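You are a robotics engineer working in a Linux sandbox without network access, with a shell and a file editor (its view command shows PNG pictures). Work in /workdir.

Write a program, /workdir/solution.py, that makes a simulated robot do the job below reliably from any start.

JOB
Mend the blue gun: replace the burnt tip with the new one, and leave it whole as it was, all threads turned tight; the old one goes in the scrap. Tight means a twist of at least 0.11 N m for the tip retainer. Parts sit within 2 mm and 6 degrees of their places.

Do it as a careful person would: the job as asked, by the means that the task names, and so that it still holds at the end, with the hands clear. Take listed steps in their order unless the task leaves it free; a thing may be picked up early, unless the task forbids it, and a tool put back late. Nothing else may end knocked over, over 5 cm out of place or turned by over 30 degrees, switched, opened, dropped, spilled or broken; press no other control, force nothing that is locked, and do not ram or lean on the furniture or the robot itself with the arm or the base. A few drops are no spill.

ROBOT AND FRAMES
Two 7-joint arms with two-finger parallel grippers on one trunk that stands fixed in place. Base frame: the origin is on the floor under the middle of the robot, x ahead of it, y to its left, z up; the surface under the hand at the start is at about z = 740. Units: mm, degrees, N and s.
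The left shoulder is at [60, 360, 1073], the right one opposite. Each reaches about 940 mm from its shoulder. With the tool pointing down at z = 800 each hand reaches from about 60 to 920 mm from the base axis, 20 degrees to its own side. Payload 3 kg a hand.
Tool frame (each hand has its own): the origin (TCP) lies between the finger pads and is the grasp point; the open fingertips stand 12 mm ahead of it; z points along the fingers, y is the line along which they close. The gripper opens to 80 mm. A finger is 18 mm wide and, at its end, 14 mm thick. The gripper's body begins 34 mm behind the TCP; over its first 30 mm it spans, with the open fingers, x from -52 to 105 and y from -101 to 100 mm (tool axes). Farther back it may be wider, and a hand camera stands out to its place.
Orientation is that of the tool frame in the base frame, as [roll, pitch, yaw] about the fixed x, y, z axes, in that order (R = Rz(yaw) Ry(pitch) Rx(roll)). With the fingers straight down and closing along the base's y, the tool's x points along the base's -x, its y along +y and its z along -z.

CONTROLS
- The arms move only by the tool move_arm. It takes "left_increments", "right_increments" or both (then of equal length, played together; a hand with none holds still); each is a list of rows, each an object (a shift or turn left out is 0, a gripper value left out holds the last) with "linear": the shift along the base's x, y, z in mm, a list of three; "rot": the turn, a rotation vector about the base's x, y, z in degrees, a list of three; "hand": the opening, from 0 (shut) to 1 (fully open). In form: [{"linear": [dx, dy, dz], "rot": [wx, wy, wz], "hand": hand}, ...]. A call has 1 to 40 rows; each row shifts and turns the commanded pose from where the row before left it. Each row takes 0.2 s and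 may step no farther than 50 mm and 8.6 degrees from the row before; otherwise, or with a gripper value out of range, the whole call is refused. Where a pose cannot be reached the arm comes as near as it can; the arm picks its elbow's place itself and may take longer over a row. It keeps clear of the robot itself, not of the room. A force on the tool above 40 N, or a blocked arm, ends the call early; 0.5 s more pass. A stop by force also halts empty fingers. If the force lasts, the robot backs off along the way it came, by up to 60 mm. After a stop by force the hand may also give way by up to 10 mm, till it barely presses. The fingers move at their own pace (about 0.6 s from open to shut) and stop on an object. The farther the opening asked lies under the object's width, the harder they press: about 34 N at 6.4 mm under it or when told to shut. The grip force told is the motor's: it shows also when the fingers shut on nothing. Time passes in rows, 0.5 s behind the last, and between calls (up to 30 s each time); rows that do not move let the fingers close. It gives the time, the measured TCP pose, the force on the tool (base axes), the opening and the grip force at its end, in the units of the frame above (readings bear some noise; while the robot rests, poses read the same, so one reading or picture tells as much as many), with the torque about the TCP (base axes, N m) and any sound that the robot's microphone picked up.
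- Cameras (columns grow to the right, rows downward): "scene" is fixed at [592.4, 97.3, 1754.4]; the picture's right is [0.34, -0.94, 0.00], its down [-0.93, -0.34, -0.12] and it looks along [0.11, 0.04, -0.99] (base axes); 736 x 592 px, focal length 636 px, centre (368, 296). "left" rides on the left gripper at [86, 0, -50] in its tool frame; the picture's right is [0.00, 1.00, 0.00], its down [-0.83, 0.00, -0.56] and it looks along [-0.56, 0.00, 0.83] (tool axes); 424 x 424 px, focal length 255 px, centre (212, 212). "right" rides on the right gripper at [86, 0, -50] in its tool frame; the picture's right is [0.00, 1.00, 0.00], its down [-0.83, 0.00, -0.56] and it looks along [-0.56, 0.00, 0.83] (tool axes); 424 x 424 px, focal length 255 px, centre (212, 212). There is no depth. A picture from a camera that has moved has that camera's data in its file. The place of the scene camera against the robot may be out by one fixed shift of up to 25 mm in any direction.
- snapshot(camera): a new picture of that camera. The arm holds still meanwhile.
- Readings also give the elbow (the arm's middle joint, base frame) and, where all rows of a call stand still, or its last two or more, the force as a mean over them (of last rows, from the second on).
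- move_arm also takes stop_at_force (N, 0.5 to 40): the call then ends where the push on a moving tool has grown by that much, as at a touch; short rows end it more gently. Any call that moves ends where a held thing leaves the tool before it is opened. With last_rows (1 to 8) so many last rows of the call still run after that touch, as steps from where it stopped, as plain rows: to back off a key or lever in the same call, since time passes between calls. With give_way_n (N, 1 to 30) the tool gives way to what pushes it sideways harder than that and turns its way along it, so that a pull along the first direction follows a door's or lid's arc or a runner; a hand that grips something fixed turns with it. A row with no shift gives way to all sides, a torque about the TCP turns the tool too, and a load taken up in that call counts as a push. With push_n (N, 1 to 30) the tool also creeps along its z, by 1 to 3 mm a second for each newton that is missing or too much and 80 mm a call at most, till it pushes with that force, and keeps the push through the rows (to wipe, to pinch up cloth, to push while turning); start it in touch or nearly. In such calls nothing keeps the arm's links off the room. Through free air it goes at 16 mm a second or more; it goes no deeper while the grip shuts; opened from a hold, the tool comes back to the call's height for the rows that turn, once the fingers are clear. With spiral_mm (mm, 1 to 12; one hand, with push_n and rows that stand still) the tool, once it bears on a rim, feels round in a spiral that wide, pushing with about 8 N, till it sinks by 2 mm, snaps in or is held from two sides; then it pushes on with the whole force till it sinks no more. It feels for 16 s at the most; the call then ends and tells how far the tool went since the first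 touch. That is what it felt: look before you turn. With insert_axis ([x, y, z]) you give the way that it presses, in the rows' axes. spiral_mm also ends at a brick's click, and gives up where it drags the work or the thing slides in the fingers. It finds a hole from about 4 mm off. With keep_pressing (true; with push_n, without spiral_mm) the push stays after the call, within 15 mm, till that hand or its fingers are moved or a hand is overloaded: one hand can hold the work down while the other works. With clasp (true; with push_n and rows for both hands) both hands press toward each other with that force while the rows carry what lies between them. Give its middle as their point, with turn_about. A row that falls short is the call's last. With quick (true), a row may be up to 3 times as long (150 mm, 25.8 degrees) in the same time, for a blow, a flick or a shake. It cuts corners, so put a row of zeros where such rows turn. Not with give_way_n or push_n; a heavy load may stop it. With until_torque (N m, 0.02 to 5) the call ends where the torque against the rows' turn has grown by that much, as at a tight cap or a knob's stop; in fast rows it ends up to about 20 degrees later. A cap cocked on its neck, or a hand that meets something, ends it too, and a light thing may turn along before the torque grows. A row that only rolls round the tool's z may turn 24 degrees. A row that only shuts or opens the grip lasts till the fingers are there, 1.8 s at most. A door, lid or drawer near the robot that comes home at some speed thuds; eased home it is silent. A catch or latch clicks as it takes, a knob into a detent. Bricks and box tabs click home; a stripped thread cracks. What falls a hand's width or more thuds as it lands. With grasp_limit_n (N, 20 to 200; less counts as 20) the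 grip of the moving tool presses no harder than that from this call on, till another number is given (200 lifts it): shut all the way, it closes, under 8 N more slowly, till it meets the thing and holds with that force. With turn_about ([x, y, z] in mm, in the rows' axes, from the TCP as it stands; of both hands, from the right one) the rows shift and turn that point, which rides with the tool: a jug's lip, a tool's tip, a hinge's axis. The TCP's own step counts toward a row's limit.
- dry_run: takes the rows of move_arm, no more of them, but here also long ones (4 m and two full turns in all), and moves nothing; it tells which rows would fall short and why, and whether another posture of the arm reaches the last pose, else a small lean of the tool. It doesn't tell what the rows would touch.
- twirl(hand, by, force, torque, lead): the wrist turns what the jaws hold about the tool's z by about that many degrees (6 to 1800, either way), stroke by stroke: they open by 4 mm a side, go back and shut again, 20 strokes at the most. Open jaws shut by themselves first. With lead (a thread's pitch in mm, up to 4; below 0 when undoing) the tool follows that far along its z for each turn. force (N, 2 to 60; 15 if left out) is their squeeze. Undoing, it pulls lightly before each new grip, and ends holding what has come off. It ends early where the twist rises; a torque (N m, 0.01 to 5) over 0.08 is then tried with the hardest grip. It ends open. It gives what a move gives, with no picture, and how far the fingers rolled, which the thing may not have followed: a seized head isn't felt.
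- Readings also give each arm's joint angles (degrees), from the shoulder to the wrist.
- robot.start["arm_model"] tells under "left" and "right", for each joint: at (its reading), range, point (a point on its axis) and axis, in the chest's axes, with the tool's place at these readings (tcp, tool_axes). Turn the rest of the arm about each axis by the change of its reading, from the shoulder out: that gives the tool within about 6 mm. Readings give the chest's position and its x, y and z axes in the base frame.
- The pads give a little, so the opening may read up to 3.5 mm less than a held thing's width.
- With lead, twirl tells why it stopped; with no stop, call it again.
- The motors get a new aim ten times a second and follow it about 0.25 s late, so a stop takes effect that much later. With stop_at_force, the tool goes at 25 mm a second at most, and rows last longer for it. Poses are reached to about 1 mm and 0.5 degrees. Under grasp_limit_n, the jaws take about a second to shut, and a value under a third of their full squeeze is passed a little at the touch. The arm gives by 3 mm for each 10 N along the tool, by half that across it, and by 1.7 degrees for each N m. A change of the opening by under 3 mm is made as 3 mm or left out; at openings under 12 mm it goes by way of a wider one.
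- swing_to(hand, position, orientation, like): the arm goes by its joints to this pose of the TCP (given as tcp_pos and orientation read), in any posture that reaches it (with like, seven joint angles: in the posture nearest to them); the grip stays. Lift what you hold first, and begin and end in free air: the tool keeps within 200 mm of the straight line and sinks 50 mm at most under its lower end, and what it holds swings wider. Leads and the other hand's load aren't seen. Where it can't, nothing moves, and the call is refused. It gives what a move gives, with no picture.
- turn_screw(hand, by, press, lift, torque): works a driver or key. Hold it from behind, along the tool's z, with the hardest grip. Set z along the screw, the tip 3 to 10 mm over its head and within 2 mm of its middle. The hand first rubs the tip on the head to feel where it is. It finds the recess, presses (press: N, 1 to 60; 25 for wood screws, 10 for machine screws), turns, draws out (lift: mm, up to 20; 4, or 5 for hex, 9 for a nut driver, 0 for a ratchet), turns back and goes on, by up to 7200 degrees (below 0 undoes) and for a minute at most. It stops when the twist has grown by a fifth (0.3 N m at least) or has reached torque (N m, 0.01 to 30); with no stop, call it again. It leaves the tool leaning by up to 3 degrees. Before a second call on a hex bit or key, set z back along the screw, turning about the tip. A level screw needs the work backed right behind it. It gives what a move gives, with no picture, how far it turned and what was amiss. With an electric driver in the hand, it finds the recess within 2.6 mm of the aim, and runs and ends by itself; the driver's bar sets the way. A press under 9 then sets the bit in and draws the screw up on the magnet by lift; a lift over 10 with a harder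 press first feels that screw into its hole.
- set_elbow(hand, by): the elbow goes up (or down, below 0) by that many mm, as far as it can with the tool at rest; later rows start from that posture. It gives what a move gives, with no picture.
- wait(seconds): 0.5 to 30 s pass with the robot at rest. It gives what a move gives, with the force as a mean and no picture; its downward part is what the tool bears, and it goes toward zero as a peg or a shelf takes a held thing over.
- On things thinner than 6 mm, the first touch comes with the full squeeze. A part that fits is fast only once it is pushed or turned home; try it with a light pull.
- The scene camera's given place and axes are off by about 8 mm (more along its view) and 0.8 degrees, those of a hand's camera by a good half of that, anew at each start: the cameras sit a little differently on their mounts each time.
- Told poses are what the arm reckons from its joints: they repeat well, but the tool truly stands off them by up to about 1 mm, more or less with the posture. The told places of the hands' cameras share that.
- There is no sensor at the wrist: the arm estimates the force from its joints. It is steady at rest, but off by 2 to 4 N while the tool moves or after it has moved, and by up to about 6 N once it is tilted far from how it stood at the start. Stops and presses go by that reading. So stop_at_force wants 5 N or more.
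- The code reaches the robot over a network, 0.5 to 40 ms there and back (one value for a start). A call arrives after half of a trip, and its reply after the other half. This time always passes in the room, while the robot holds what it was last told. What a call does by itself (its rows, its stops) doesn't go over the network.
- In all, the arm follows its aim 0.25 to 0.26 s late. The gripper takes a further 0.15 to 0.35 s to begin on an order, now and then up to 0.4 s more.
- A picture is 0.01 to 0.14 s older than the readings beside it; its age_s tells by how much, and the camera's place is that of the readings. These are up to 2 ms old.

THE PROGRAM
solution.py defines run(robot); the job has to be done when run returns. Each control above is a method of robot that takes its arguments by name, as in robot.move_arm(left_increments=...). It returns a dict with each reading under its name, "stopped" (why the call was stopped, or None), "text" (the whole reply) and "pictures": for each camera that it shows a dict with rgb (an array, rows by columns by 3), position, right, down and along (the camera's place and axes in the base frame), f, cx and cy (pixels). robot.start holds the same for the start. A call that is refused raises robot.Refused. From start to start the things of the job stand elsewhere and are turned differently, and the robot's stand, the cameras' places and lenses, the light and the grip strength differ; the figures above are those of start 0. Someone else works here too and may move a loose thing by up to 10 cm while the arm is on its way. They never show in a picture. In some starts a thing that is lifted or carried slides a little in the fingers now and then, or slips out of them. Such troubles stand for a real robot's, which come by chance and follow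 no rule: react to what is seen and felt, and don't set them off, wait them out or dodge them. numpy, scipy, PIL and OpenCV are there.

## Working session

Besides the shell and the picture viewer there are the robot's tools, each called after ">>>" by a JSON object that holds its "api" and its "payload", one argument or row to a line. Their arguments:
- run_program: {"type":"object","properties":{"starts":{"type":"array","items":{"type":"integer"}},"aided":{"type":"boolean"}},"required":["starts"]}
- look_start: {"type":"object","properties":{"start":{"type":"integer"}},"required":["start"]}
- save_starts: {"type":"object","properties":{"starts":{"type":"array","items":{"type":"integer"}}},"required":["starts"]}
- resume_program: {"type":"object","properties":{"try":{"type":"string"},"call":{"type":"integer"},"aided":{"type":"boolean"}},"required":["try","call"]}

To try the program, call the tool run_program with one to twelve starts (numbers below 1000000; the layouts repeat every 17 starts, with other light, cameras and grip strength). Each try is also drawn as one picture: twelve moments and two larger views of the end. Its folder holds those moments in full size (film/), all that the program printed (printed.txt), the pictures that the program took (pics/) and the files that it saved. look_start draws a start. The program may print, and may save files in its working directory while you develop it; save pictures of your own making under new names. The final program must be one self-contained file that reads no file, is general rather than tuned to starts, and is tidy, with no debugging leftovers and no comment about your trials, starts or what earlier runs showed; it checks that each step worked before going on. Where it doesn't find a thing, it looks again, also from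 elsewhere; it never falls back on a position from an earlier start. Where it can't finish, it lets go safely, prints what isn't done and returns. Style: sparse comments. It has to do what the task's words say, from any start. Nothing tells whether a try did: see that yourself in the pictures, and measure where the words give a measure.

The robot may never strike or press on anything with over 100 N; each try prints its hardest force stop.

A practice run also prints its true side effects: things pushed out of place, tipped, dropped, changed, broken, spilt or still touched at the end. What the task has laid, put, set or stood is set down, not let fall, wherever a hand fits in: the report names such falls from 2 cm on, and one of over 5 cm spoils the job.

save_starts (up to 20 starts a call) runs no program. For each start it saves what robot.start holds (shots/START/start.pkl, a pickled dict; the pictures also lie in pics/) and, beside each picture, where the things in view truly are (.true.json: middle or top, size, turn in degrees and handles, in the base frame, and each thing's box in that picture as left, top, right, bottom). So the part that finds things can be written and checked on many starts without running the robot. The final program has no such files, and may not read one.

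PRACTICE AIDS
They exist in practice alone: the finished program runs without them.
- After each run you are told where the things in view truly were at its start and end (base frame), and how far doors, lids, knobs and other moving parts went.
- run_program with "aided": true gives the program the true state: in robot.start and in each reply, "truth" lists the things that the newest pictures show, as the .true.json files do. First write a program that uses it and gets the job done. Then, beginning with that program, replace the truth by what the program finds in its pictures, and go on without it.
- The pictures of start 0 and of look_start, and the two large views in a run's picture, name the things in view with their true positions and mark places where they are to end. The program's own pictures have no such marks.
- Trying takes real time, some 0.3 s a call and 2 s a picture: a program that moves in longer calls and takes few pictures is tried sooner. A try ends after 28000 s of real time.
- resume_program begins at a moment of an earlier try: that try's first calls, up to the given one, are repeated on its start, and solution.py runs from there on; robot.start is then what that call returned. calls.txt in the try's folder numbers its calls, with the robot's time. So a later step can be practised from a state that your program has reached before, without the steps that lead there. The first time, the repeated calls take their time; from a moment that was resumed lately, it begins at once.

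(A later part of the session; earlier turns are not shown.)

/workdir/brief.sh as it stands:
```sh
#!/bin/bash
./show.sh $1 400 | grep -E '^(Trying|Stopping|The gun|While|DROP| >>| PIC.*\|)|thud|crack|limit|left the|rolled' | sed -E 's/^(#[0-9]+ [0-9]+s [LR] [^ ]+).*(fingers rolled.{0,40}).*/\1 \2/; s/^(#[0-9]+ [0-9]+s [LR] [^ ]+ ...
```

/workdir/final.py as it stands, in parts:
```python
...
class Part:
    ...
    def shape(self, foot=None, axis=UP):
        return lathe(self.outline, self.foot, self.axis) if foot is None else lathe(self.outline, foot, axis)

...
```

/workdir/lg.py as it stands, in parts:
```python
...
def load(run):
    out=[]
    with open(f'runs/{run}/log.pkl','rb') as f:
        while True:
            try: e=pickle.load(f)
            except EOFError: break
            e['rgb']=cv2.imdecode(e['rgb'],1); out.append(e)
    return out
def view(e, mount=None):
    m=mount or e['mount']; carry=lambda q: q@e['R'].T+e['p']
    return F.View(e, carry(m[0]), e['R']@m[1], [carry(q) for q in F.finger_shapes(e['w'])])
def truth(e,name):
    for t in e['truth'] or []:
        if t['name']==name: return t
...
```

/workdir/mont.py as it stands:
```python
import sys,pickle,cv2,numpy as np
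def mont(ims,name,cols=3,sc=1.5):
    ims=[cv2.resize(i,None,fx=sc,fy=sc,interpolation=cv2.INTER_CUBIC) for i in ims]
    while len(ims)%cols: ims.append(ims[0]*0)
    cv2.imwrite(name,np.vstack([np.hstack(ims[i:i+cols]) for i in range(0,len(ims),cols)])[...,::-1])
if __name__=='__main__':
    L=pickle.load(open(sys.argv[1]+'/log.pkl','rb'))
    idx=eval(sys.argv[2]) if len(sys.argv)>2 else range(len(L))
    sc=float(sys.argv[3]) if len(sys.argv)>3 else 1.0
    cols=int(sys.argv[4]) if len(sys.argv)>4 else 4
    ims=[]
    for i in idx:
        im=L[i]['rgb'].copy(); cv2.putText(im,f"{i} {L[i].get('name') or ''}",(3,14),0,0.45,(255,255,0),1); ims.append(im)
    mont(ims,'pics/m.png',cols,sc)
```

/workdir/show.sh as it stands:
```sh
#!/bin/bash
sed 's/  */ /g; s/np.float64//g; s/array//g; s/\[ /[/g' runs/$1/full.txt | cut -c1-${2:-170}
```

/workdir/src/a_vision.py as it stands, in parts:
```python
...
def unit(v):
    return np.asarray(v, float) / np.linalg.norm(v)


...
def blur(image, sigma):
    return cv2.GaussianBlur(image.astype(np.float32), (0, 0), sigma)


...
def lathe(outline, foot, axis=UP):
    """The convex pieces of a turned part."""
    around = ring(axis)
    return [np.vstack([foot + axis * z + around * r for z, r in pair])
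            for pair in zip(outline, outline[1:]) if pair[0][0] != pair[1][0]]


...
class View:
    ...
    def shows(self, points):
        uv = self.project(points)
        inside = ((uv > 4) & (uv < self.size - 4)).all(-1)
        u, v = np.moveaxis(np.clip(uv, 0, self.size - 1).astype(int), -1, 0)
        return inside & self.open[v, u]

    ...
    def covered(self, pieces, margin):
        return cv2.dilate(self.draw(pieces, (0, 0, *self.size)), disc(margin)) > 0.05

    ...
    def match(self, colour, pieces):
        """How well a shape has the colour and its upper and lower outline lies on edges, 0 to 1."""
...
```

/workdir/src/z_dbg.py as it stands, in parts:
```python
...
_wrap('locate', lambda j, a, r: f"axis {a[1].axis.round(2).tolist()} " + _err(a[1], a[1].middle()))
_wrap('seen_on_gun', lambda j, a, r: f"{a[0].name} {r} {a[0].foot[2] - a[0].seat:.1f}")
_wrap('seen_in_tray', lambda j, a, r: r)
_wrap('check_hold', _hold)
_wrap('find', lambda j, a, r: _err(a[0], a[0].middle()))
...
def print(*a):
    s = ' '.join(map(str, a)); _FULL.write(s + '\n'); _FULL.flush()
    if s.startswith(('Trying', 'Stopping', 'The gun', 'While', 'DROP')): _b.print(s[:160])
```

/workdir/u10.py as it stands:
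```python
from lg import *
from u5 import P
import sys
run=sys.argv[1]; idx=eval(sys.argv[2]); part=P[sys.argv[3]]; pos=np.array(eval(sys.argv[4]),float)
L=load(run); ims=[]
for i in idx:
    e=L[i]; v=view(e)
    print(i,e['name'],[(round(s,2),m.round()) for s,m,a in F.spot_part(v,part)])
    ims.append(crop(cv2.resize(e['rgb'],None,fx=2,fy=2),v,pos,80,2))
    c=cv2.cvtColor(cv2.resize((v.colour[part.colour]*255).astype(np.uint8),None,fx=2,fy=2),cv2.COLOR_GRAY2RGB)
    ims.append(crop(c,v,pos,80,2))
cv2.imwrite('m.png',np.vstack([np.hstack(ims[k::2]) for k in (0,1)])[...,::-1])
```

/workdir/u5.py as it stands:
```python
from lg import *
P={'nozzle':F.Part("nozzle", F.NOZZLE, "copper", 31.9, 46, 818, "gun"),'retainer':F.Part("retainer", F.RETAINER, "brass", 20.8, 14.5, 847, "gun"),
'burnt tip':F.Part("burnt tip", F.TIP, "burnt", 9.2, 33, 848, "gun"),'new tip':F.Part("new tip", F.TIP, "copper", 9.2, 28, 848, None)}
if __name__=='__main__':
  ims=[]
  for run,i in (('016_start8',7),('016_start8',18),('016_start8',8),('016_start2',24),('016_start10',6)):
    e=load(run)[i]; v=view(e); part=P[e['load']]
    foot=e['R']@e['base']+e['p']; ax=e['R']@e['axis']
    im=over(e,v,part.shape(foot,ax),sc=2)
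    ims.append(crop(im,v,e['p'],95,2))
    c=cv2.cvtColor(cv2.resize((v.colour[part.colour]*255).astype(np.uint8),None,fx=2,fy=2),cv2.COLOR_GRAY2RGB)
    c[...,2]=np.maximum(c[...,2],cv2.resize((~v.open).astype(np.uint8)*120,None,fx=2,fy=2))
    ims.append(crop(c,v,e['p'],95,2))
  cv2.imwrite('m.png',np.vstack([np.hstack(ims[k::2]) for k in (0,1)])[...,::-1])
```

>>> {"api": "run_program", "payload": {
  "starts": [0,2,3,5,11,12,14,15],
  "aided": true
}}

```text
start 0: the program ran to its end; ended at 839 s after 376 calls; force stops 0; side effects: none; picture: runs/019_start0/film.png
truly, at the start (base frame, mm): new tip middle [644.0, 131.0, 761.0], turned -109.0 degrees; tip retainer middle [730.0, 90.0, 856.0], turned -90.0 degrees; gas nozzle middle [730.0, 90.0, 856.0], turned -90.0 degrees; burnt tip middle [730.0, 90.0, 869.0], turned -90.0 degrees; scrap top [871.0, -23.0, 744.0], turned -80.0 degrees; turned boss middle [680.0, -200.0, 751.0], turned -90.0 degrees; copper clamp pad middle [680.0, -280.0, 745.0], turned -90.0 degrees; red star knob middle [670.0, -370.0, 753.0], turned -90.0 degrees; tip holder middle [710.0, -26.0, 747.0], turned -79.0 degrees; foot plate middle [777.0, -255.0, 763.0], turned -90.0 degrees; bronze impeller middle [700.0, 570.0, 749.0], turned -90.0 degrees; plate rest middle [825.0, -255.0, 750.0], turned -90.0 degrees
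truly, at the end (base frame, mm): new tip middle [730.0, 90.0, 869.0], turned -38.0 degrees; tip retainer middle [730.0, 90.0, 856.0], turned -1.0 degrees; gas nozzle middle [731.0, 90.0, 856.0], turned -52.0 degrees; burnt tip middle [860.0, -29.0, 750.0], turned -66.0 degrees; scrap top [871.0, -23.0, 744.0], turned -80.0 degrees; red star knob middle [670.0, -370.0, 753.0], turned -90.0 degrees; bronze impeller middle [700.0, 570.0, 749.0], turned -90.0 degrees
DROP nozzle at [705.7 409.5 846.3]
Trying again: the nozzle was dropped for practice.
DROP new tip at [644.2 130.6 818. ]
Trying again: the new tip was dropped for practice.
DROP retainer at [649.2  40.3 800. ]
Trying again: the retainer was dropped for practice.
The gun is mended.

start 2: the program ran to its end; ended at 571 s after 249 calls; force stops 0; side effects: none; picture: runs/019_start2/film.png
truly, at the start (base frame, mm): new tip middle [643.0, -163.0, 761.0], turned -146.0 degrees; tip retainer middle [780.0, -60.0, 856.0], turned -90.0 degrees; gas nozzle middle [780.0, -60.0, 856.0], turned -90.0 degrees; burnt tip middle [780.0, -60.0, 869.0], turned -90.0 degrees; scrap top [882.0, -156.0, 744.0], turned -107.0 degrees; turned boss middle [730.0, -350.0, 751.0], turned -90.0 degrees; tip holder middle [728.0, -137.0, 747.0], turned -55.0 degrees
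truly, at the end (base frame, mm): new tip middle [780.0, -60.0, 869.0], turned 173.0 degrees; tip retainer middle [780.0, -60.0, 856.0], turned 103.0 degrees; gas nozzle middle [780.0, -60.0, 856.0], turned -111.0 degrees; burnt tip middle [868.0, -171.0, 750.0], turned 98.0 degrees; scrap top [882.0, -156.0, 744.0], turned -107.0 degrees; red star knob middle [720.0, -520.0, 753.0], turned -90.0 degrees; copper clamp pad middle [730.0, -430.0, 745.0], turned -90.0 degrees
DROP nozzle at [ 764.2 -256.2  846.7]
Trying again: the nozzle was dropped for practice.
DROP retainer at [688.  -36.4 802.3]
Trying again: the retainer was dropped for practice.
DROP new tip at [ 643.7 -162.7  821.2]
Trying again: the new tip was dropped for practice.
Trying again: the new tip slipped out of the fingers.
The gun is mended.

start 3: the program ran to its end; ended at 559 s after 243 calls; force stops 0; side effects: none; picture: runs/019_start3/film.png
truly, at the start (base frame, mm): new tip middle [640.0, 70.0, 761.0], turned -18.0 degrees; gas nozzle middle [730.0, -10.0, 856.0], turned -90.0 degrees; scrap top [833.0, -112.0, 744.0], turned -102.0 degrees; tip holder middle [652.0, -111.0, 747.0], turned -94.0 degrees; turned boss middle [680.0, -300.0, 751.0], turned -90.0 degrees; bronze impeller middle [700.0, 470.0, 749.0], turned -90.0 degrees; copper clamp pad middle [680.0, -380.0, 745.0], turned -90.0 degrees; steel coupling hub middle [790.0, 470.0, 749.0], turned -70.0 degrees; foot plate middle [777.0, -355.0, 763.0], turned -90.0 degrees
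truly, at the end (base frame, mm): new tip middle [730.0, -10.0, 869.0], turned -27.0 degrees; tip retainer middle [730.0, -10.0, 856.0], turned -121.0 degrees; gas nozzle middle [730.0, -10.0, 856.0], turned 15.0 degrees; burnt tip middle [825.0, -149.0, 750.0], turned -95.0 degrees; scrap top [831.0, -112.0, 744.0], turned -102.0 degrees; red star knob middle [670.0, -470.0, 753.0], turned -90.0 degrees; bronze impeller middle [700.0, 470.0, 749.0], turned -90.0 degrees; copper clamp pad middle [680.0, -380.0, 745.0], turned -90.0 degrees
DROP retainer at [634.1 -10.2 806. ]
Trying again: the retainer was dropped for practice.
Trying again: the new tip slipped out of the fingers.
Trying again: the retainer is not where it was.
Trying again: the retainer is not where it was.
Trying again: the retainer slipped out of the fingers.
The gun is mended.

start 5: the program ran to its end; ended at 512 s after 209 calls; force stops 0; side effects: none; picture: runs/019_start5/film.png
truly, at the start (base frame, mm): new tip middle [683.0, -113.0, 761.0], turned 113.0 degrees; gas nozzle middle [730.0, -210.0, 856.0], turned -90.0 degrees; burnt tip middle [730.0, -210.0, 869.0], turned -90.0 degrees; scrap top [841.0, -228.0, 744.0], turned -61.0 degrees; bronze impeller middle [700.0, 270.0, 749.0], turned -90.0 degrees; tip holder middle [709.0, -393.0, 747.0], turned -74.0 degrees; turned boss middle [680.0, -500.0, 751.0], turned -90.0 degrees; steel coupling hub middle [790.0, 270.0, 749.0], turned -70.0 degrees; copper clamp pad middle [680.0, -580.0, 745.0], turned -90.0 degrees
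truly, at the end (base frame, mm): new tip middle [730.0, -210.0, 870.0], turned 112.0 degrees; gas nozzle middle [730.0, -210.0, 856.0], turned -45.0 degrees; burnt tip middle [841.0, -227.0, 765.0], turned -66.0 degrees; scrap top [841.0, -228.0, 744.0], turned -61.0 degrees; turned boss middle [680.0, -500.0, 751.0], turned -90.0 degrees; copper clamp pad middle [680.0, -580.0, 745.0], turned -90.0 degrees; red star knob middle [670.0, -670.0, 753.0], turned -90.0 degrees; tip holder middle [709.0, -393.0, 747.0], turned -74.0 degrees
DROP nozzle at [ 746.2 -297.4  835.6]
Trying again: the nozzle was dropped for practice.
DROP retainer at [ 638.6 -201.5  799.4]
Trying again: the retainer was dropped for practice.
The gun is mended.

start 11: the program ran to its end; ended at 651 s after 277 calls; force stops 0; side effects: none; picture: runs/019_start11/film.png
truly, at the start (base frame, mm): new tip middle [659.0, -90.0, 761.0], turned -149.0 degrees; gas nozzle middle [730.0, -10.0, 856.0], turned -90.0 degrees; scrap top [858.0, 17.0, 744.0], turned 96.0 degrees; turned boss middle [680.0, -300.0, 751.0], turned -90.0 degrees
truly, at the end (base frame, mm): new tip middle [730.0, -10.0, 869.0], turned -167.0 degrees; gas nozzle middle [731.0, -10.0, 856.0], turned 81.0 degrees; burnt tip middle [857.0, 35.0, 750.0], turned -121.0 degrees; scrap top [857.0, 17.0, 744.0], turned 96.0 degrees; red star knob middle [670.0, -470.0, 753.0], turned -90.0 degrees; bronze impeller middle [700.0, 470.0, 749.0], turned -90.0 degrees; copper clamp pad middle [680.0, -380.0, 745.0], turned -90.0 degrees
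DROP nozzle at [634.1  57.8 835.1]
Trying again: the nozzle was dropped for practice.
DROP new tip at [659.9 -89.7 823.9]
Trying again: the new tip was dropped for practice.
The gun is mended.

start 12: the program ran to its end; ended at 621 s after 280 calls; force stops 0; side effects: none; picture: runs/019_start12/film.png
truly, at the start (base frame, mm): new tip middle [579.0, -163.0, 761.0], turned 41.0 degrees; gas nozzle middle [730.0, -110.0, 856.0], turned -90.0 degrees; scrap top [908.0, -210.0, 744.0], turned -83.0 degrees; turned boss middle [680.0, -400.0, 751.0], turned -90.0 degrees; copper clamp pad middle [680.0, -480.0, 745.0], turned -90.0 degrees; red star knob middle [670.0, -570.0, 753.0], turned -90.0 degrees; foot plate middle [777.0, -455.0, 763.0], turned -90.0 degrees; tip holder middle [763.0, -285.0, 747.0], turned -121.0 degrees; plate rest middle [825.0, -455.0, 750.0], turned -90.0 degrees
truly, at the end (base frame, mm): new tip middle [730.0, -110.0, 869.0], turned 168.0 degrees; gas nozzle middle [730.0, -110.0, 856.0], turned 1.0 degrees; burnt tip middle [893.0, -212.0, 750.0], turned -83.0 degrees; scrap top [908.0, -210.0, 744.0], turned -83.0 degrees; red star knob middle [670.0, -570.0, 753.0], turned -90.0 degrees; copper clamp pad middle [680.0, -480.0, 745.0], turned -90.0 degrees; turned boss middle [680.0, -400.0, 751.0], turned -90.0 degrees; bronze impeller middle [700.0, 370.0, 749.0], turned -90.0 degrees
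DROP nozzle at [ 722.1 -210.9  843.9]
Trying again: the nozzle was dropped for practice.
DROP retainer at [642.2 -74.8 803.8]
Trying again: the retainer was dropped for practice.
DROP new tip at [ 578.5 -163.8  812.9]
Trying again: the new tip was dropped for practice.
The gun is mended.

start 14: the program ran to its end; ended at 720 s after 330 calls; force stops 0; side effects: none; picture: runs/019_start14/film.png
truly, at the start (base frame, mm): new tip middle [596.0, -179.0, 761.0], turned 55.0 degrees; gas nozzle middle [730.0, -60.0, 856.0], turned -90.0 degrees; scrap top [836.0, -188.0, 744.0], turned -63.0 degrees; turned boss middle [680.0, -350.0, 751.0], turned -90.0 degrees; copper clamp pad middle [680.0, -430.0, 745.0], turned -90.0 degrees; tip holder middle [630.0, -84.0, 747.0], turned -81.0 degrees; red star knob middle [670.0, -520.0, 753.0], turned -90.0 degrees; foot plate middle [777.0, -405.0, 763.0], turned -90.0 degrees; plate rest middle [825.0, -405.0, 750.0], turned -90.0 degrees
truly, at the end (base frame, mm): burnt tip middle [842.0, -186.0, 765.0], turned -77.0 degrees; scrap top [836.0, -188.0, 744.0], turned -63.0 degrees; red star knob middle [670.0, -520.0, 753.0], turned -90.0 degrees; copper clamp pad middle [680.0, -430.0, 745.0], turned -90.0 degrees; bronze impeller middle [700.0, 420.0, 749.0], turned -90.0 degrees; turned boss middle [680.0, -350.0, 751.0], turned -90.0 degrees
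DROP nozzle at [ 734.3 -236.6  846.1]
Trying again: the nozzle was dropped for practice.
DROP retainer at [638.2  11.3 793. ]
Trying again: the retainer was dropped for practice.
Trying again: the retainer is not seen where it was.
Trying again: the retainer is not seen where it was.
The gun is mended.

start 15: the program ran to its end; ended at 534 s after 229 calls; force stops 0; side effects: none; picture: runs/019_start15/film.png
truly, at the start (base frame, mm): new tip middle [810.0, -205.0, 761.0], turned 141.0 degrees; gas nozzle middle [730.0, 40.0, 856.0], turned -90.0 degrees; burnt tip middle [730.0, 40.0, 869.0], turned -90.0 degrees; scrap top [879.0, -24.0, 744.0], turned -85.0 degrees; turned boss middle [680.0, -250.0, 751.0], turned -90.0 degrees; tip holder middle [625.0, -107.0, 747.0], turned -62.0 degrees; copper clamp pad middle [680.0, -330.0, 745.0], turned -90.0 degrees; foot plate middle [777.0, -305.0, 763.0], turned -90.0 degrees; red star knob middle [670.0, -420.0, 753.0], turned -90.0 degrees
truly, at the end (base frame, mm): new tip middle [730.0, 40.0, 869.0], turned 97.0 degrees; gas nozzle middle [730.0, 40.0, 856.0], turned -67.0 degrees; burnt tip middle [867.0, -38.0, 750.0], turned -47.0 degrees; scrap top [879.0, -24.0, 744.0], turned -85.0 degrees; red star knob middle [670.0, -420.0, 753.0], turned -90.0 degrees; bronze impeller middle [700.0, 520.0, 749.0], turned -90.0 degrees; copper clamp pad middle [680.0, -330.0, 745.0], turned -90.0 degrees
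DROP nozzle at [701.8 -54.9 840.2]
Trying again: the nozzle was dropped for practice.
DROP retainer at [646.    1.1 800.3]
Trying again: the retainer was dropped for practice.
Trying again: the fingers missed the nozzle.
The gun is mended.
```

```bash
cd /workdir && for s in 0 2 3 5 11 12 14 15; do echo "=== $s  oor $(grep -c 'out of reach' runs/019_start$s/full.txt) pokes $(grep -c 'set_on.*stop_a=[68].*STOP' runs/019_start$s/full.txt)"; ./show.sh 019_start$s 400 | awk '/>> gun_pose/{g=$0; f=1} f&&/>> check_hold/{print g, "|", $0; f=0} />> seen_on_gun|>> grasp|Trying|approach False/{print}' | grep -v "practice" | sed 's/ >> //g; s/check_hold //; s/ at \[[^]]*\]//; s/square //; s/seen_on_gun/SEEN/' | awk '/^SEEN/{printf "   %s\n",$0; next}{print}' | grep -vE "gun_pose yaw 0 lean 0|SEEN.*True (-0.5|0.0|0.5|-1.0)$"| cut -c1-150; done
```

```text
=== 0  oor 0 pokes 3
grasp right burnt tip p[674.4 -123.6 773. ] yaw 0 pitch 0 open 25 True
grasp left new tip p[644.3 130.9 768. ] yaw 0 pitch 0 open 25 True
grasp right new tip p[665. 120.8 755.1] yaw -9 pitch -15 open 25 True
grasp left new tip p[625.1 -55.5 752.4] yaw -89 pitch 0 open 25 True
gun_pose yaw -135 lean 93 J[97. 89. -38.] | base [-24.1 -0. 5.5] pitch 93 sure True new tip err [-2.2 -2.2 0.3] true tilt 1
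grasp left retainer p[649.4 40.5 754.5] yaw 0 pitch 0 open 37 True
grasp left retainer p[683.6 55.8 762.2] yaw -99 pitch 15 open 37 True
approach False
grasp left retainer p[665.5 37.5 755.3] yaw -181 pitch 45 open 30 True
grasp left retainer p[622.1 43.7 754.3] yaw -119 pitch 0 open 37 True
gun_pose yaw -135 lean 90 J[95. 86. -38.] | base [-10.5 0. 4. ] pitch 90 sure True retainer err [-0.7 -0.5 -0.4] true tilt 0
   SEEN retainer True 3.0
grasp left nozzle p[719.9 404.5 760. ] yaw -45 pitch 0 open 64 False
grasp left nozzle p[640.3 62.2 760. ] yaw 30 pitch 0 open 48 True
grasp left nozzle p[653.9 39.3 760. ] yaw -181 pitch 0 open 48 True
gun_pose yaw -135 lean 90 J[95. 86. -38.] | base [-42.2 -0. 4.2] pitch 90 sure True nozzle err [-0.8 -0.8 0.8] true tilt 0
   SEEN nozzle True 9.5
=== 2  oor 0 pokes 3
grasp right new tip p[643.8 -162.7 768. ] yaw -75 pitch 0 open 25 True
grasp right new tip p[690.8 -198.9 754.2] yaw 93 pitch 15 open 80 False
grasp right new tip p[664.2 37.4 752.4] yaw -28 pitch 0 open 25 True
Trying again: the new tip slipped out of the fingers.
grasp right new tip p[658.6 40.6 752.4] yaw 152 pitch 0 open 25 True
gun_pose yaw 150 lean 93 J[-111. 77. -37.] | base [-24. 0. 5.5] pitch 93 sure True new tip err [-0. -0.3 1.2] true tilt 1
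grasp right retainer p[680.9 -42.2 754.5] yaw 0 pitch 0 open 37 True
   SEEN retainer True 3.0
grasp right nozzle p[749.6 -244.6 786. ] yaw 0 pitch 0 open 41 True
   SEEN nozzle True 8.0
=== 3  oor 0 pokes 3
grasp right new tip p[640.3 69.8 768. ] yaw 15 pitch 0 open 25 True
Trying again: the new tip slipped out of the fingers.
grasp right new tip p[640.4 71.4 768. ] yaw 15 pitch 0 open 25 True
Trying again: the retainer is not where it was.
Trying again: the retainer is not where it was.
grasp right retainer p[650.9 145.2 761.4] yaw -45 pitch -15 open 37 True
Trying again: the retainer slipped out of the fingers.
grasp right retainer p[542.7 131.6 754.5] yaw 75 pitch 0 open 37 True
   SEEN retainer True 3.0
grasp right nozzle p[735.3 -122.5 786. ] yaw -45 pitch 0 open 41 True
   SEEN nozzle True 10.5
   SEEN nozzle True -2.5
=== 5  oor 0 pokes 3
grasp right new tip p[682.6 -112.9 775. ] yaw 0 pitch 0 open 25 True
grasp right retainer p[638.8 -201.3 754.5] yaw 0 pitch 0 open 37 True
grasp right retainer p[618. -213.9 754.3] yaw 42 pitch 0 open 37 True
gun_pose yaw -90 lean 90 J[86. 94. 39.] | base [-10.6 0. 4. ] pitch 90 sure True retainer err [0.1 1.2 -0.4] true tilt 0
   SEEN retainer True 3.5
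grasp right nozzle p[758.9 -297.5 759.9] yaw 100 pitch -15 open 41 True
gun_pose yaw 120 lean 75 J[-82. 77. -40.] | base [-40.4 -0. 14.5] pitch 75 sure True nozzle err [-0.1 -0.3 -1.3] true tilt 0
   SEEN nozzle True 11.0
=== 11  oor 0 pokes 3
grasp left new tip p[659.7 -90. 768. ] yaw -90 pitch 0 open 25 True
grasp left new tip p[693.7 -114.2 752.4] yaw -66 pitch 0 open 41 False
grasp left new tip p[678.7 286.8 752.4] yaw -33 pitch 0 open 25 True
grasp left new tip p[674.1 311.7 752.4] yaw -183 pitch 0 open 25 True
gun_pose yaw -150 lean 93 J[105. 82. -39.] | base [-24.2 -0. 5.5] pitch 93 sure True new tip err [0.5 -0.1 0.9] true tilt 0
grasp left retainer p[649.5 197.8 754.5] yaw 0 pitch 0 open 37 True
   SEEN retainer True 3.5
grasp left nozzle p[587.7 11.9 759.5] yaw -134 pitch 30 open 48 True
grasp left nozzle p[634.8 16. 760. ] yaw 30 pitch 0 open 48 True
gun_pose yaw -150 lean 90 J[103. 79. -39.] | base [-42. 0. 4.1] pitch 90 sure True nozzle err [-0.9 0.3 -0.5] true tilt 0
   SEEN nozzle True 10.0
   SEEN nozzle True -2.0
=== 12  oor 0 pokes 13
grasp right new tip p[578.6 -163.6 768. ] yaw 0 pitch 0 open 25 True
grasp right new tip p[651.4 -140.2 752.4] yaw 18 pitch 0 open 25 True
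gun_pose yaw 135 lean 93 J[-98. 88. -36.] | base [-20.5 0. 5.7] pitch 93 sure True new tip err [-1.7 1.6 1.9] true tilt 1
   SEEN new tip True -1.5
grasp right retainer p[679.8 -86.5 762.2] yaw -15 pitch -15 open 37 True
grasp right retainer p[635.2 -103.6 754.3] yaw 151 pitch 0 open 37 True
gun_pose yaw 150 lean 90 J[-112. 77. -29.] | base [-10.8 0. 3.8] pitch 90 sure True retainer err [0.1 -1. 1.5] true tilt 0
   SEEN retainer True 2.5
grasp right nozzle p[740.5 -221.5 786. ] yaw -30 pitch 0 open 41 True
   SEEN nozzle True 7.0
=== 14  oor 0 pokes 5
grasp right new tip p[595.8 -179.4 768. ] yaw 90 pitch 0 open 25 True
   SEEN new tip True -2.0
Trying again: the retainer is not seen where it was.
Trying again: the retainer is not seen where it was.
approach False
grasp right retainer p[660.5 -46.7 763.3] yaw -119 pitch 45 open 53 False
grasp right retainer p[696.3 -137.7 754.2] yaw 65 pitch -15 open 30 True
gun_pose yaw 135 lean 75 J[-84. 75. -45.] | base [-10.1 -0. 6.7] pitch 75 sure True retainer err [0.7 -1. -1.3] true tilt 0
   SEEN retainer True 3.0
grasp right nozzle p[678.5 -277.9 760. ] yaw 47 pitch 0 open 48 True
gun_pose yaw -90 lean 90 J[96. 85. 39.] | base [-41.9 0. 4.1] pitch 90 sure True nozzle err [0. -1.2 -1.7] true tilt 0
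   SEEN nozzle True 10.0
=== 15  oor 0 pokes 3
grasp right new tip p[809.8 -204.4 768. ] yaw 45 pitch 0 open 25 True
grasp right retainer p[653.4 -2. 754.5] yaw 15 pitch 0 open 37 True
   SEEN retainer True 2.5
grasp right nozzle p[771.7 -123.5 760. ] yaw 39 pitch 0 open 80 False
Trying again: the fingers missed the nozzle.
grasp right nozzle p[774.3 -121. 760. ] yaw 0 pitch 0 open 80 False
grasp right nozzle p[713.4 -76.4 760. ] yaw 121 pitch 0 open 48 True
gun_pose yaw 150 lean 90 J[-101. 80. -43.] | base [-41.9 0. 4. ] pitch 90 sure True nozzle err [-0.1 0.3 0.8] true tilt 0
   SEEN nozzle True 10.0
```

View /workdir/runs/019_start14/film.png

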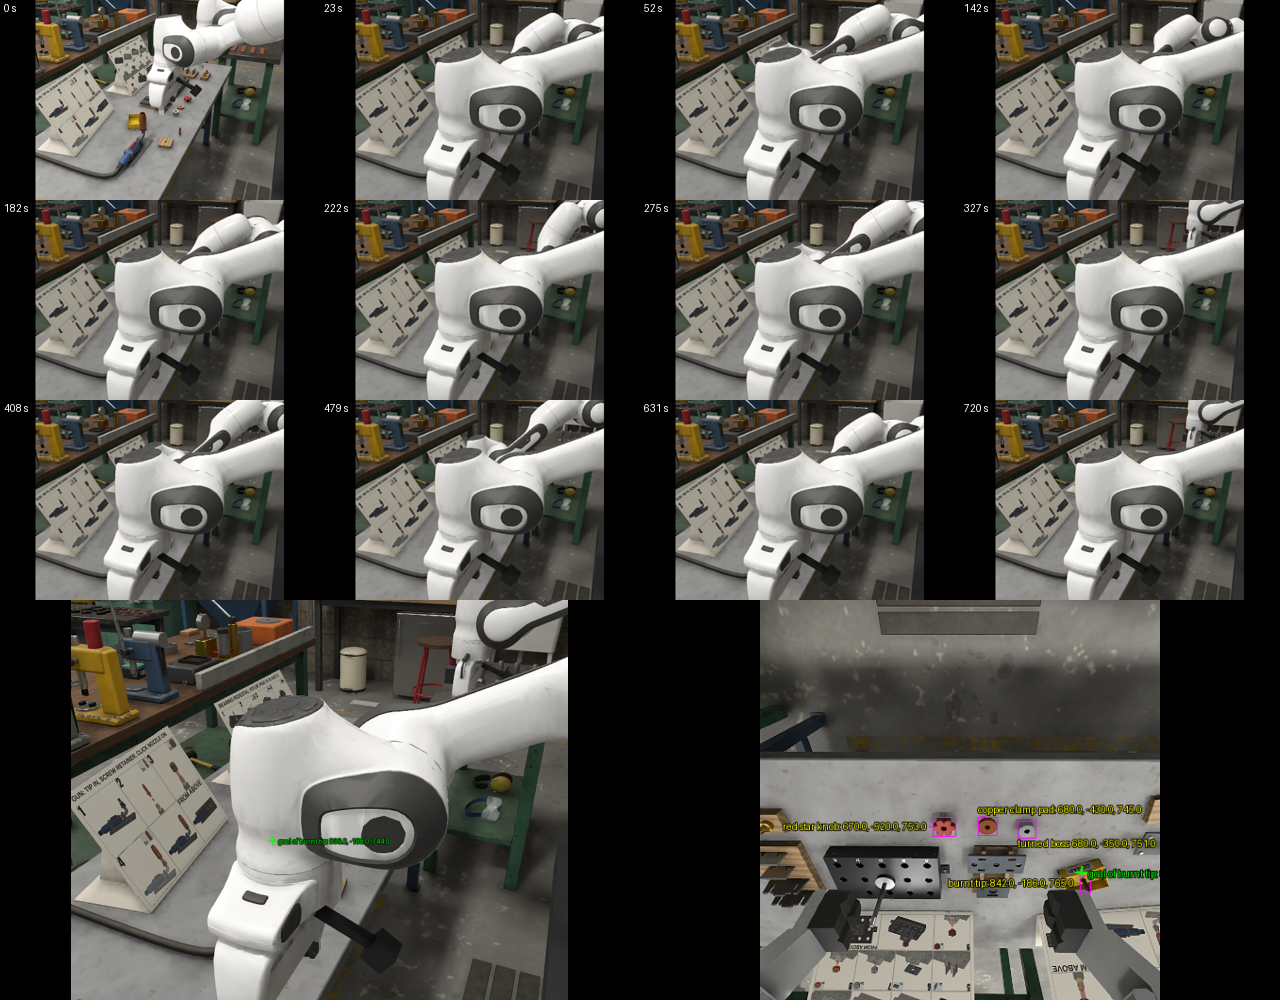

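```bash
cd /workdir && ./brief.sh 019_start14 150 | awk '/DROP retainer/{f=1} f' | grep -v "check_hold\|plan_park" | sed -n '1,26p'; ./brief.sh 019_start14 150 | tail -3; ./show.sh 019_start12 150 | awk '/>> gun_pose yaw 135/{f=1} f' | head -34 | cut -c1-140 | grep -v "stop_a=12"
```

```text
DROP retainer at [638.2 11.3 793. ]
Trying again: the retainer was dropped for practice.
 PIC 11 find/lookouts | tip retainer (665, -41, 751) tilt 90 yaw 125
 >> find retainer at [665.8 -39.6 749.3] err [0.8 1.4 -1.7] true tilt 90
 PIC 14 scrap/seen_in_tray | burnt tip (842, -186, 765) tilt 0 yaw -77
 >> seen_in_tray True
 >> locate axis [0.0, 0.0, 1.0] new tip at [595.8 -179.4 761.5] err [-0.2 -0.4 0.5] true tilt 0
 >> approach True
 >> grasp right new tip p[595.8 -179.4 768. ] yaw 90 pitch 0 open 25 square True
 >> gun_pose yaw 0 lean 0 J[0. 50. 24.]
 PIC 20 seen_on_gun/gun_views | new tip (730, -60, 869) tilt 0 yaw -34
 >> seen_on_gun new tip True -2.0
Trying again: the retainer is not seen where it was.
 >> find retainer at [665.5 -40.4 749.2] err [0.5 0.6 -1.8] true tilt 90
Trying again: the retainer is not seen where it was.
 >> find retainer at [665.6 -40.2 749.2] err [0.6 0.8 -1.8] true tilt 90
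 >> locate axis [0.81, 0.59, 0.0] retainer at [665.1 -41.8 750.3] err [0.1 -0.8 -0.7] true tilt 90
 >> approach False
 >> approach True
 >> grasp right retainer p[660.5 -46.7 763.3] yaw -119 pitch 45 open 53 square False
 PIC 56 pick_up/locate | tip retainer (697, -136, 751) tilt 90 yaw 153
 >> locate axis [-0.42, -0.91, 0.0] retainer at [697.2 -135.6 750.3] err [0.2 0.4 -0.7] true tilt 90
 >> approach True
 >> grasp right retainer p[696.3 -137.7 754.2] yaw 65 pitch -15 open 30 square True
 >> gun_pose yaw 135 lean 75 J[-84. 75. -45.]
 PIC 60 seen_on_gun/gun_views | tip retainer (730, -60, 859) tilt 0 yaw -155
 PIC 70 seen_on_gun/gun_views | gas nozzle (730, -60, 856) tilt 0 yaw 166
 >> seen_on_gun nozzle True 0.0
The gun is mended.
 >> gun_pose yaw 135 lean 93 J[-98. 88. -36.]
#106 261s R seat_tip/set_on n24 p[747.4 -85.2 980.6] y135 l[-66.2 -66. ] f[-2. 1. -1.] w8.5 J[-100 89 -47]
 PIC 22 set_on/check_hold | new tip (754, -91, 905) tilt 1 yaw 168
 >> check_hold base [-20.5 0. 5.7] pitch 93 sure True new tip at [752.3 -89.4 906.9] err [-1.7 1.6 1.9] true tilt 1
#111 270s R seat_tip/set_on n13 stop_a=6 p[725.9 -106.2 879.2] y135 l[-66.1 -65.9] f[-3. 1. 0.] w8.5 J[-100 90 -38] STOP
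#112 271s R seat_tip/set_on n1 p[724.8 -105.8 882.5] y135 l[-66.1 -65.9] f[-2. 0. -1.] w8.5 J[-100 90 -38]
#113 272s R seat_tip/set_on n4 p[724.7 -105.8 901. ] y135 l[-66.1 -65.9] f[-2. 3. -0.] w8.5 J[-100 90 -39]
#114 273s R seat_tip/set_on n4 p[725.1 -106. 980.4] y135 l[-66.1 -65.9] f[-3. 2. -1.] w8.5 J[-99 89 -44]
#115 274s R seat_tip/set_on n1 p[746.3 -84.7 980.7] y135 l[-66.3 -65.8] f[-3. 2. -2.] w8.5 J[-99 88 -47]
 PIC 23 set_on/check_hold | new tip (754, -91, 900) tilt 1 yaw 168
 >> check_hold base [-20.5 0. 5.7] pitch 93 sure True new tip at [751.7 -89.3 902.1] err [-2.3 1.7 2.1] true tilt 1
#120 282s R seat_tip/set_on n13 stop_a=6 p[727.1 -105.5 879.6] y135 l[-66.1 -65.9] f[-1. 0. -1.] w8.5 J[-100 90 -38] STOP
#121 283s R seat_tip/set_on n1 p[727. -105.7 882.7] y135 l[-66.1 -65.9] f[-1. 0. -2.] w8.5 J[-100 90 -38]
#123 286s R seat_tip/set_on n14 stop_a=6 p[723.8 -105.1 879.4] y135 l[-66.1 -65.9] f[-1. 1. -0.] w8.5 J[-100 90 -37] STOP
#124 286s R seat_tip/set_on n1 p[723.7 -106.2 882.3] y135 l[-66.3 -65.8] f[-1. 2. -1.] w8.5 J[-100 90 -38]
#126 289s R seat_tip/set_on n14 stop_a=6 p[726.1 -104.4 879.4] y135 l[-66.1 -65.9] f[-3. 1. 0.] w8.5 J[-100 90 -38] STOP
#127 289s R seat_tip/set_on n1 p[726.2 -104.3 882.6] y135 l[-66.1 -65.9] f[-2. 1. -2.] w8.5 J[-100 90 -38]
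#129 292s R seat_tip/set_on n14 stop_a=6 p[724.8 -107.2 879.3] y135 l[-66.1 -65.9] f[-4. 2. 0.] w8.5 J[-100 90 -37] STOP
#130 292s R seat_tip/set_on n1 p[724.7 -107.4 882.5] y135 l[-66.1 -65.9] f[-2. 2. -1.] w8.5 J[-100 90 -38]
#132 295s R seat_tip/set_on n14 stop_a=6 p[723.4 -103.8 877.6] y135 l[-66.3 -65.8] f[-4. 0. 1.] w8.5 J[-100 90 -38] STOP
#133 296s R seat_tip/set_on n1 p[724.8 -104.9 881. ] y135 l[-66.1 -65.9] f[-3. 1. -2.] w8.5 J[-100 90 -38]
#135 298s R seat_tip/set_on n13 stop_a=6 p[726.6 -107.2 879.4] y135 l[-66.1 -65.9] f[-3. 1. -0.] w8.5 J[-100 90 -37] STOP
#136 299s R seat_tip/set_on n1 p[726.5 -107.3 882.5] y135 l[-66.1 -65.9] f[-2. 1. -1.] w8.5 J[-100 89 -38]
```

```bash
cd /workdir && ./show.sh 019_start14 100 | grep -E "PIC (2[2-9]|3[0-9]|4[0-9]) " | awk '{printf "%s %s; ", $2,$3}'; echo; python3 u10.py 019_start14 '[22,23,24,25,26]' 'retainer' '[665,-41,751]' 2>&1 | tail -5; cp m.png m1.png; cat > v5.py <<'E'
from lg import *
from u5 import P
import glob
for run in sorted(glob.glob('runs/019_*')):
  for i,e in enumerate(load(run[5:])):
    if e['load'] and e['name'].endswith('set_on/check_hold') and abs(e['axis'][0])>0.8:
        v=view(e); part=P[e['load']]; foot=e['R']@e['base']+e['p']; ax=e['R']@e['axis']; lat=e['R']@F.unit(np.cross(e['axis'],[0,1,0]))
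        lat*=np.sign(lat@e['R'][:,2])
        t=np.array(truth(e,{'nozzle':'gas nozzle','retainer':'tip retainer'}.get(e['load'],e['load']))['centre'])-(foot+ax*part.length/2)
        A=np.arange(-8,8.1,.5); B=np.arange(-5,5.1,.5)
        S=np.array([[v.match(part.colour,part.shape(foot+a*ax+b*lat,ax)) for a in A] for b in B])
        k=np.unravel_index(S.argmax(),S.shape)
        print(run[5:],i,e['load'],'true',round(t@ax,1),round(t@lat,1),'best2d',A[k[1]],B[k[0]],round(S.max(),2),'axis-only',A[S[10].argmax()],round(S[10].max(),2),'lat-only',B[S[:,16].argmax()],round(S[:,16].max(),2))
E
python3 v5.py
```

```text
22 pick_up/locate; 23 pick_up/locate; 24 pick_up/locate; 25 pick_up/locate; 26 pick_up/locate; 27 find/lookouts; 28 find/lookouts; 29 find/lookouts; 30 find/lookouts; 31 find/lookouts; 32 find/lookouts; 33 find/lookouts; 34 find/lookouts; 35 find/lookouts; 36 pick_up/locate; 37 pick_up/locate; 38 pick_up/locate; 39 pick_up/locate; 40 pick_up/locate; 41 find/lookouts; 42 find/lookouts; 43 find/lookouts; 44 find/lookouts; 45 find/lookouts; 46 find/lookouts; 47 find/lookouts; 48 find/lookouts; 49 find/lookouts; 
22 pick_up/locate [(np.float64(0.94), array([665., -41., 749.])), (np.float64(0.89), array([787., -15., 749.]))]
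23 pick_up/locate [(np.float64(0.9), array([839., -78., 749.]))]
24 pick_up/locate []
25 pick_up/locate []
26 pick_up/locate [(np.float64(0.67), array([715., -90., 749.]))]
019_start0 28 new tip true -0.3 3.1 best2d -2.5 5.0 0.89 axis-only 2.0 0.55 lat-only 3.0 0.65
019_start0 48 retainer true 0.4 0.8 best2d -1.5 1.5 0.98 axis-only 1.0 0.91 lat-only 0.5 0.95
019_start0 64 nozzle true -0.8 1.2 best2d -1.5 2.0 0.95 axis-only 6.5 0.63 lat-only 1.0 0.79
019_start11 28 new tip true -0.9 -0.3 best2d -5.0 3.5 0.95 axis-only 0.0 0.8 lat-only 0.0 0.8
019_start11 46 nozzle true 0.5 0.6 best2d -1.0 2.5 0.91 axis-only 0.5 0.58 lat-only 1.5 0.85
019_start12 22 new tip true 1.6 2.4 best2d -1.0 5.0 0.8 axis-only 3.5 0.48 lat-only 5.0 0.78
019_start12 23 new tip true -2.1 2.9 best2d -4.0 5.0 0.79 axis-only -0.5 0.47 lat-only 3.5 0.7
019_start12 24 new tip true -2.2 2.9 best2d -4.5 5.0 0.8 axis-only 5.5 0.48 lat-only 3.5 0.68
019_start12 34 retainer true -1.5 -0.6 best2d -3.0 1.0 0.95 axis-only -1.5 0.9 lat-only -0.5 0.79
019_start14 59 retainer true 1.3 -1.2 best2d 0.0 0.5 0.87 axis-only 2.0 0.87 lat-only 0.5 0.87
019_start14 67 nozzle true 1.7 1.2 best2d 1.0 1.5 0.92 axis-only 2.0 0.77 lat-only 2.0 0.87
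019_start15 38 nozzle true -0.8 0.3 best2d -1.5 1.0 0.91 axis-only -0.5 0.84 lat-only 0.0 0.78
019_start2 31 new tip true -1.2 -0.1 best2d -4.0 2.5 0.92 axis-only -1.0 0.81 lat-only -0.5 0.73
019_start5 26 retainer true 0.4 -1.2 best2d 1.0 -0.5 0.97 axis-only 0.5 0.96 lat-only 0.0 0.96
019_start5 34 nozzle true 1.3 -0.2 best2d 1.5 0.0 0.8 axis-only 1.5 0.8 lat-only 1.0 0.74
```

View /workdir/m1.png

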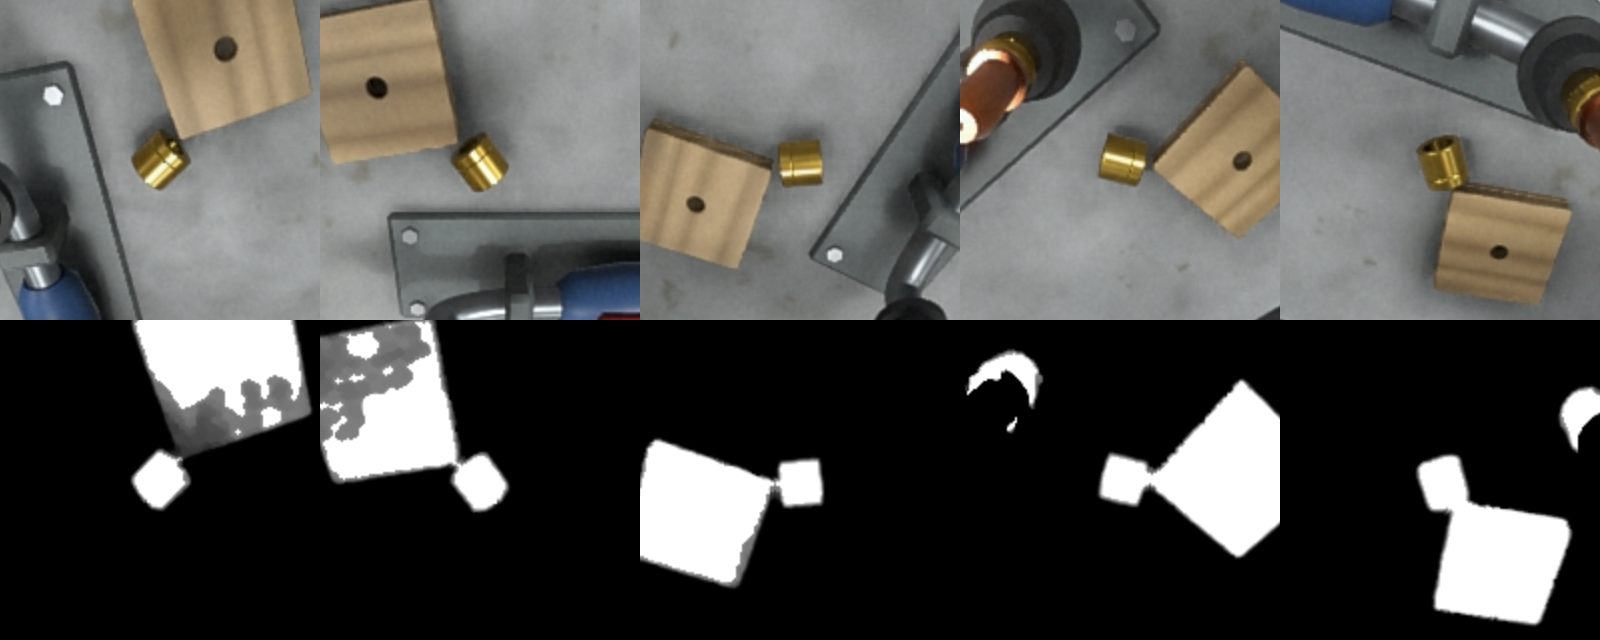

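```bash
cd /workdir && cat > v6.py <<'E'
from lg import *
from u5 import P
import glob
R=P['retainer']
def hs(e):
    rgb=F.blur(e['rgb'],0.6)+1; lit=rgb[rgb[...,1]>np.percentile(rgb[...,1],30)]
    rgb/=np.median(lit/lit[:,1:2],axis=0)*np.median(lit[:,1]); r,g,b=rgb.transpose(2,0,1); c=r-b
    return (g-b)/np.maximum(c,.02),c/(r+.04)
for run in sorted(glob.glob('runs/01[6-9]_*')):
    L=load(run[5:]); B=[];W=[];G=[]
    for e in L[:70]:
        t=truth(e,'tip retainer'); w=truth(e,'tip holder')
        if not(e['name'].endswith(('locate','lookouts','gun_views'))): continue
        v=view(e); h,s=hs(e)
        if t and t['centre'][2]<755 and v.shows(np.array([t['centre']],float))[0]:
            c=np.array(t['centre'],float); m=v.covered(F.lathe([(-7,8),(7,8)],c),0)&v.open&(v.colour['brass']>.6)
            if m.sum()>30: B.append([*np.percentile(h[m],[10,50]),*np.percentile(s[m],[10,50]),v.colour['yellow'][m].mean()])
        if w and v.shows(np.array([w['centre']],float))[0]:
            m=v.covered(F.lathe([(5,20),(7,20)],np.array(w['centre'],float)),0)&v.open&(s>.15)
            if m.sum()>100: W.append([*np.percentile(h[m],[50,90]),*np.percentile(s[m],[50,90]),v.colour['yellow'][m].mean(),v.colour['brass'][m].mean(),v.colour['copper'][m].mean()])
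    print(run[6:].replace('start',''),'B min',np.min(B,0) if B else None,'W max',np.max(W,0) if W else None)
E
python3 v6.py
```

```text
16_0 B min [-6.32  0.6  -0.15  0.08  0.98] W max [0.58 0.59 0.35 0.37 0.16 1.   0.02]
16_10 B min [0.55 0.67 0.06 0.24 0.98] W max [0.56 0.58 0.34 0.63 0.03 1.   0.32]
16_2 B min [0.51 0.66 0.02 0.28 0.93] W max [0.57 0.58 0.34 0.36 0.   1.   0.02]
16_8 B min [0.52 0.66 0.03 0.25 0.94] W max [0.57 0.58 0.33 0.35 0.03 1.   0.  ]
17_1 B min [0.62 0.68 0.24 0.53 0.93] W max [0.57 0.59 0.61 0.63 0.04 1.   0.87]
17_3 B min None W max [0.57 0.59 0.38 0.41 0.02 1.   0.  ]
17_4 B min [0.54 0.67 0.07 0.31 0.86] W max [0.58 0.6  0.37 0.47 0.06 1.   0.09]
17_5 B min None W max [0.57 0.59 0.32 0.35 0.02 1.   0.02]
17_6 B min [0.57 0.67 0.48 0.6  0.97] W max [0.57 0.59 0.38 0.41 0.03 1.   0.  ]
17_7 B min None W max [0.57 0.59 0.59 0.64 0.02 1.   0.77]
17_8 B min [0.4  0.67 0.08 0.31 0.93] W max [0.57 0.68 0.36 0.64 0.29 1.   0.27]
17_9 B min [0.33 0.68 0.01 0.16 0.81] W max [0.58 0.6  0.36 0.38 0.03 1.   0.  ]
18_11 B min [0.66 0.68 0.13 0.47 0.94] W max [0.58 0.6  0.36 0.39 0.15 1.   0.01]
18_12 B min [-0.    0.66  0.01  0.22  0.97] W max [0.58 0.59 0.35 0.57 0.   1.   0.19]
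18_13 B min [0.64 0.68 0.21 0.52 0.97] W max [0.57 0.59 0.37 0.4  0.04 1.   0.01]
18_14 B min [0.56 0.69 0.16 0.4  0.84] W max [0.57 0.59 0.34 0.36 0.04 1.   0.02]
18_15 B min [0.31 0.64 0.12 0.35 0.94] W max [0.57 0.58 0.36 0.39 0.   1.   0.04]
18_16 B min [0.41 0.64 0.07 0.35 0.55] W max [0.57 0.58 0.61 0.67 0.01 1.   0.8 ]
18_4 B min [0.53 0.67 0.02 0.22 0.96] W max [0.58 0.6  0.38 0.41 0.03 1.   0.01]
18_5 B min [0.01 0.67 0.01 0.3  0.95] W max [0.57 0.59 0.34 0.37 0.04 1.   0.03]
19_0 B min [-3.95  0.6  -0.09  0.13  0.97] W max [0.58 0.59 0.35 0.63 0.04 1.   0.48]
19_11 B min [-3.41  0.66 -0.1   0.15  0.98] W max [0.58 0.6  0.36 0.39 0.06 1.   0.01]
19_12 B min [0.14 0.65 0.   0.37 0.97] W max [0.57 0.59 0.35 0.64 0.   1.   0.25]
19_14 B min [0.52 0.68 0.21 0.53 0.83] W max [0.58 0.59 0.38 0.41 0.04 1.   0.02]
19_15 B min [0.3  0.67 0.08 0.37 0.94] W max [0.57 0.58 0.36 0.39 0.   1.   0.02]
19_2 B min [-0.01  0.66  0.01  0.29  0.94] W max [0.57 0.58 0.35 0.36 0.   1.   0.03]
19_3 B min [0.13 0.63 0.04 0.22 0.95] W max [0.56 0.59 0.37 0.4  0.05 1.   0.01]
19_5 B min [0.   0.67 0.   0.3  0.93] W max [0.57 0.59 0.33 0.35 0.01 1.   0.03]
```

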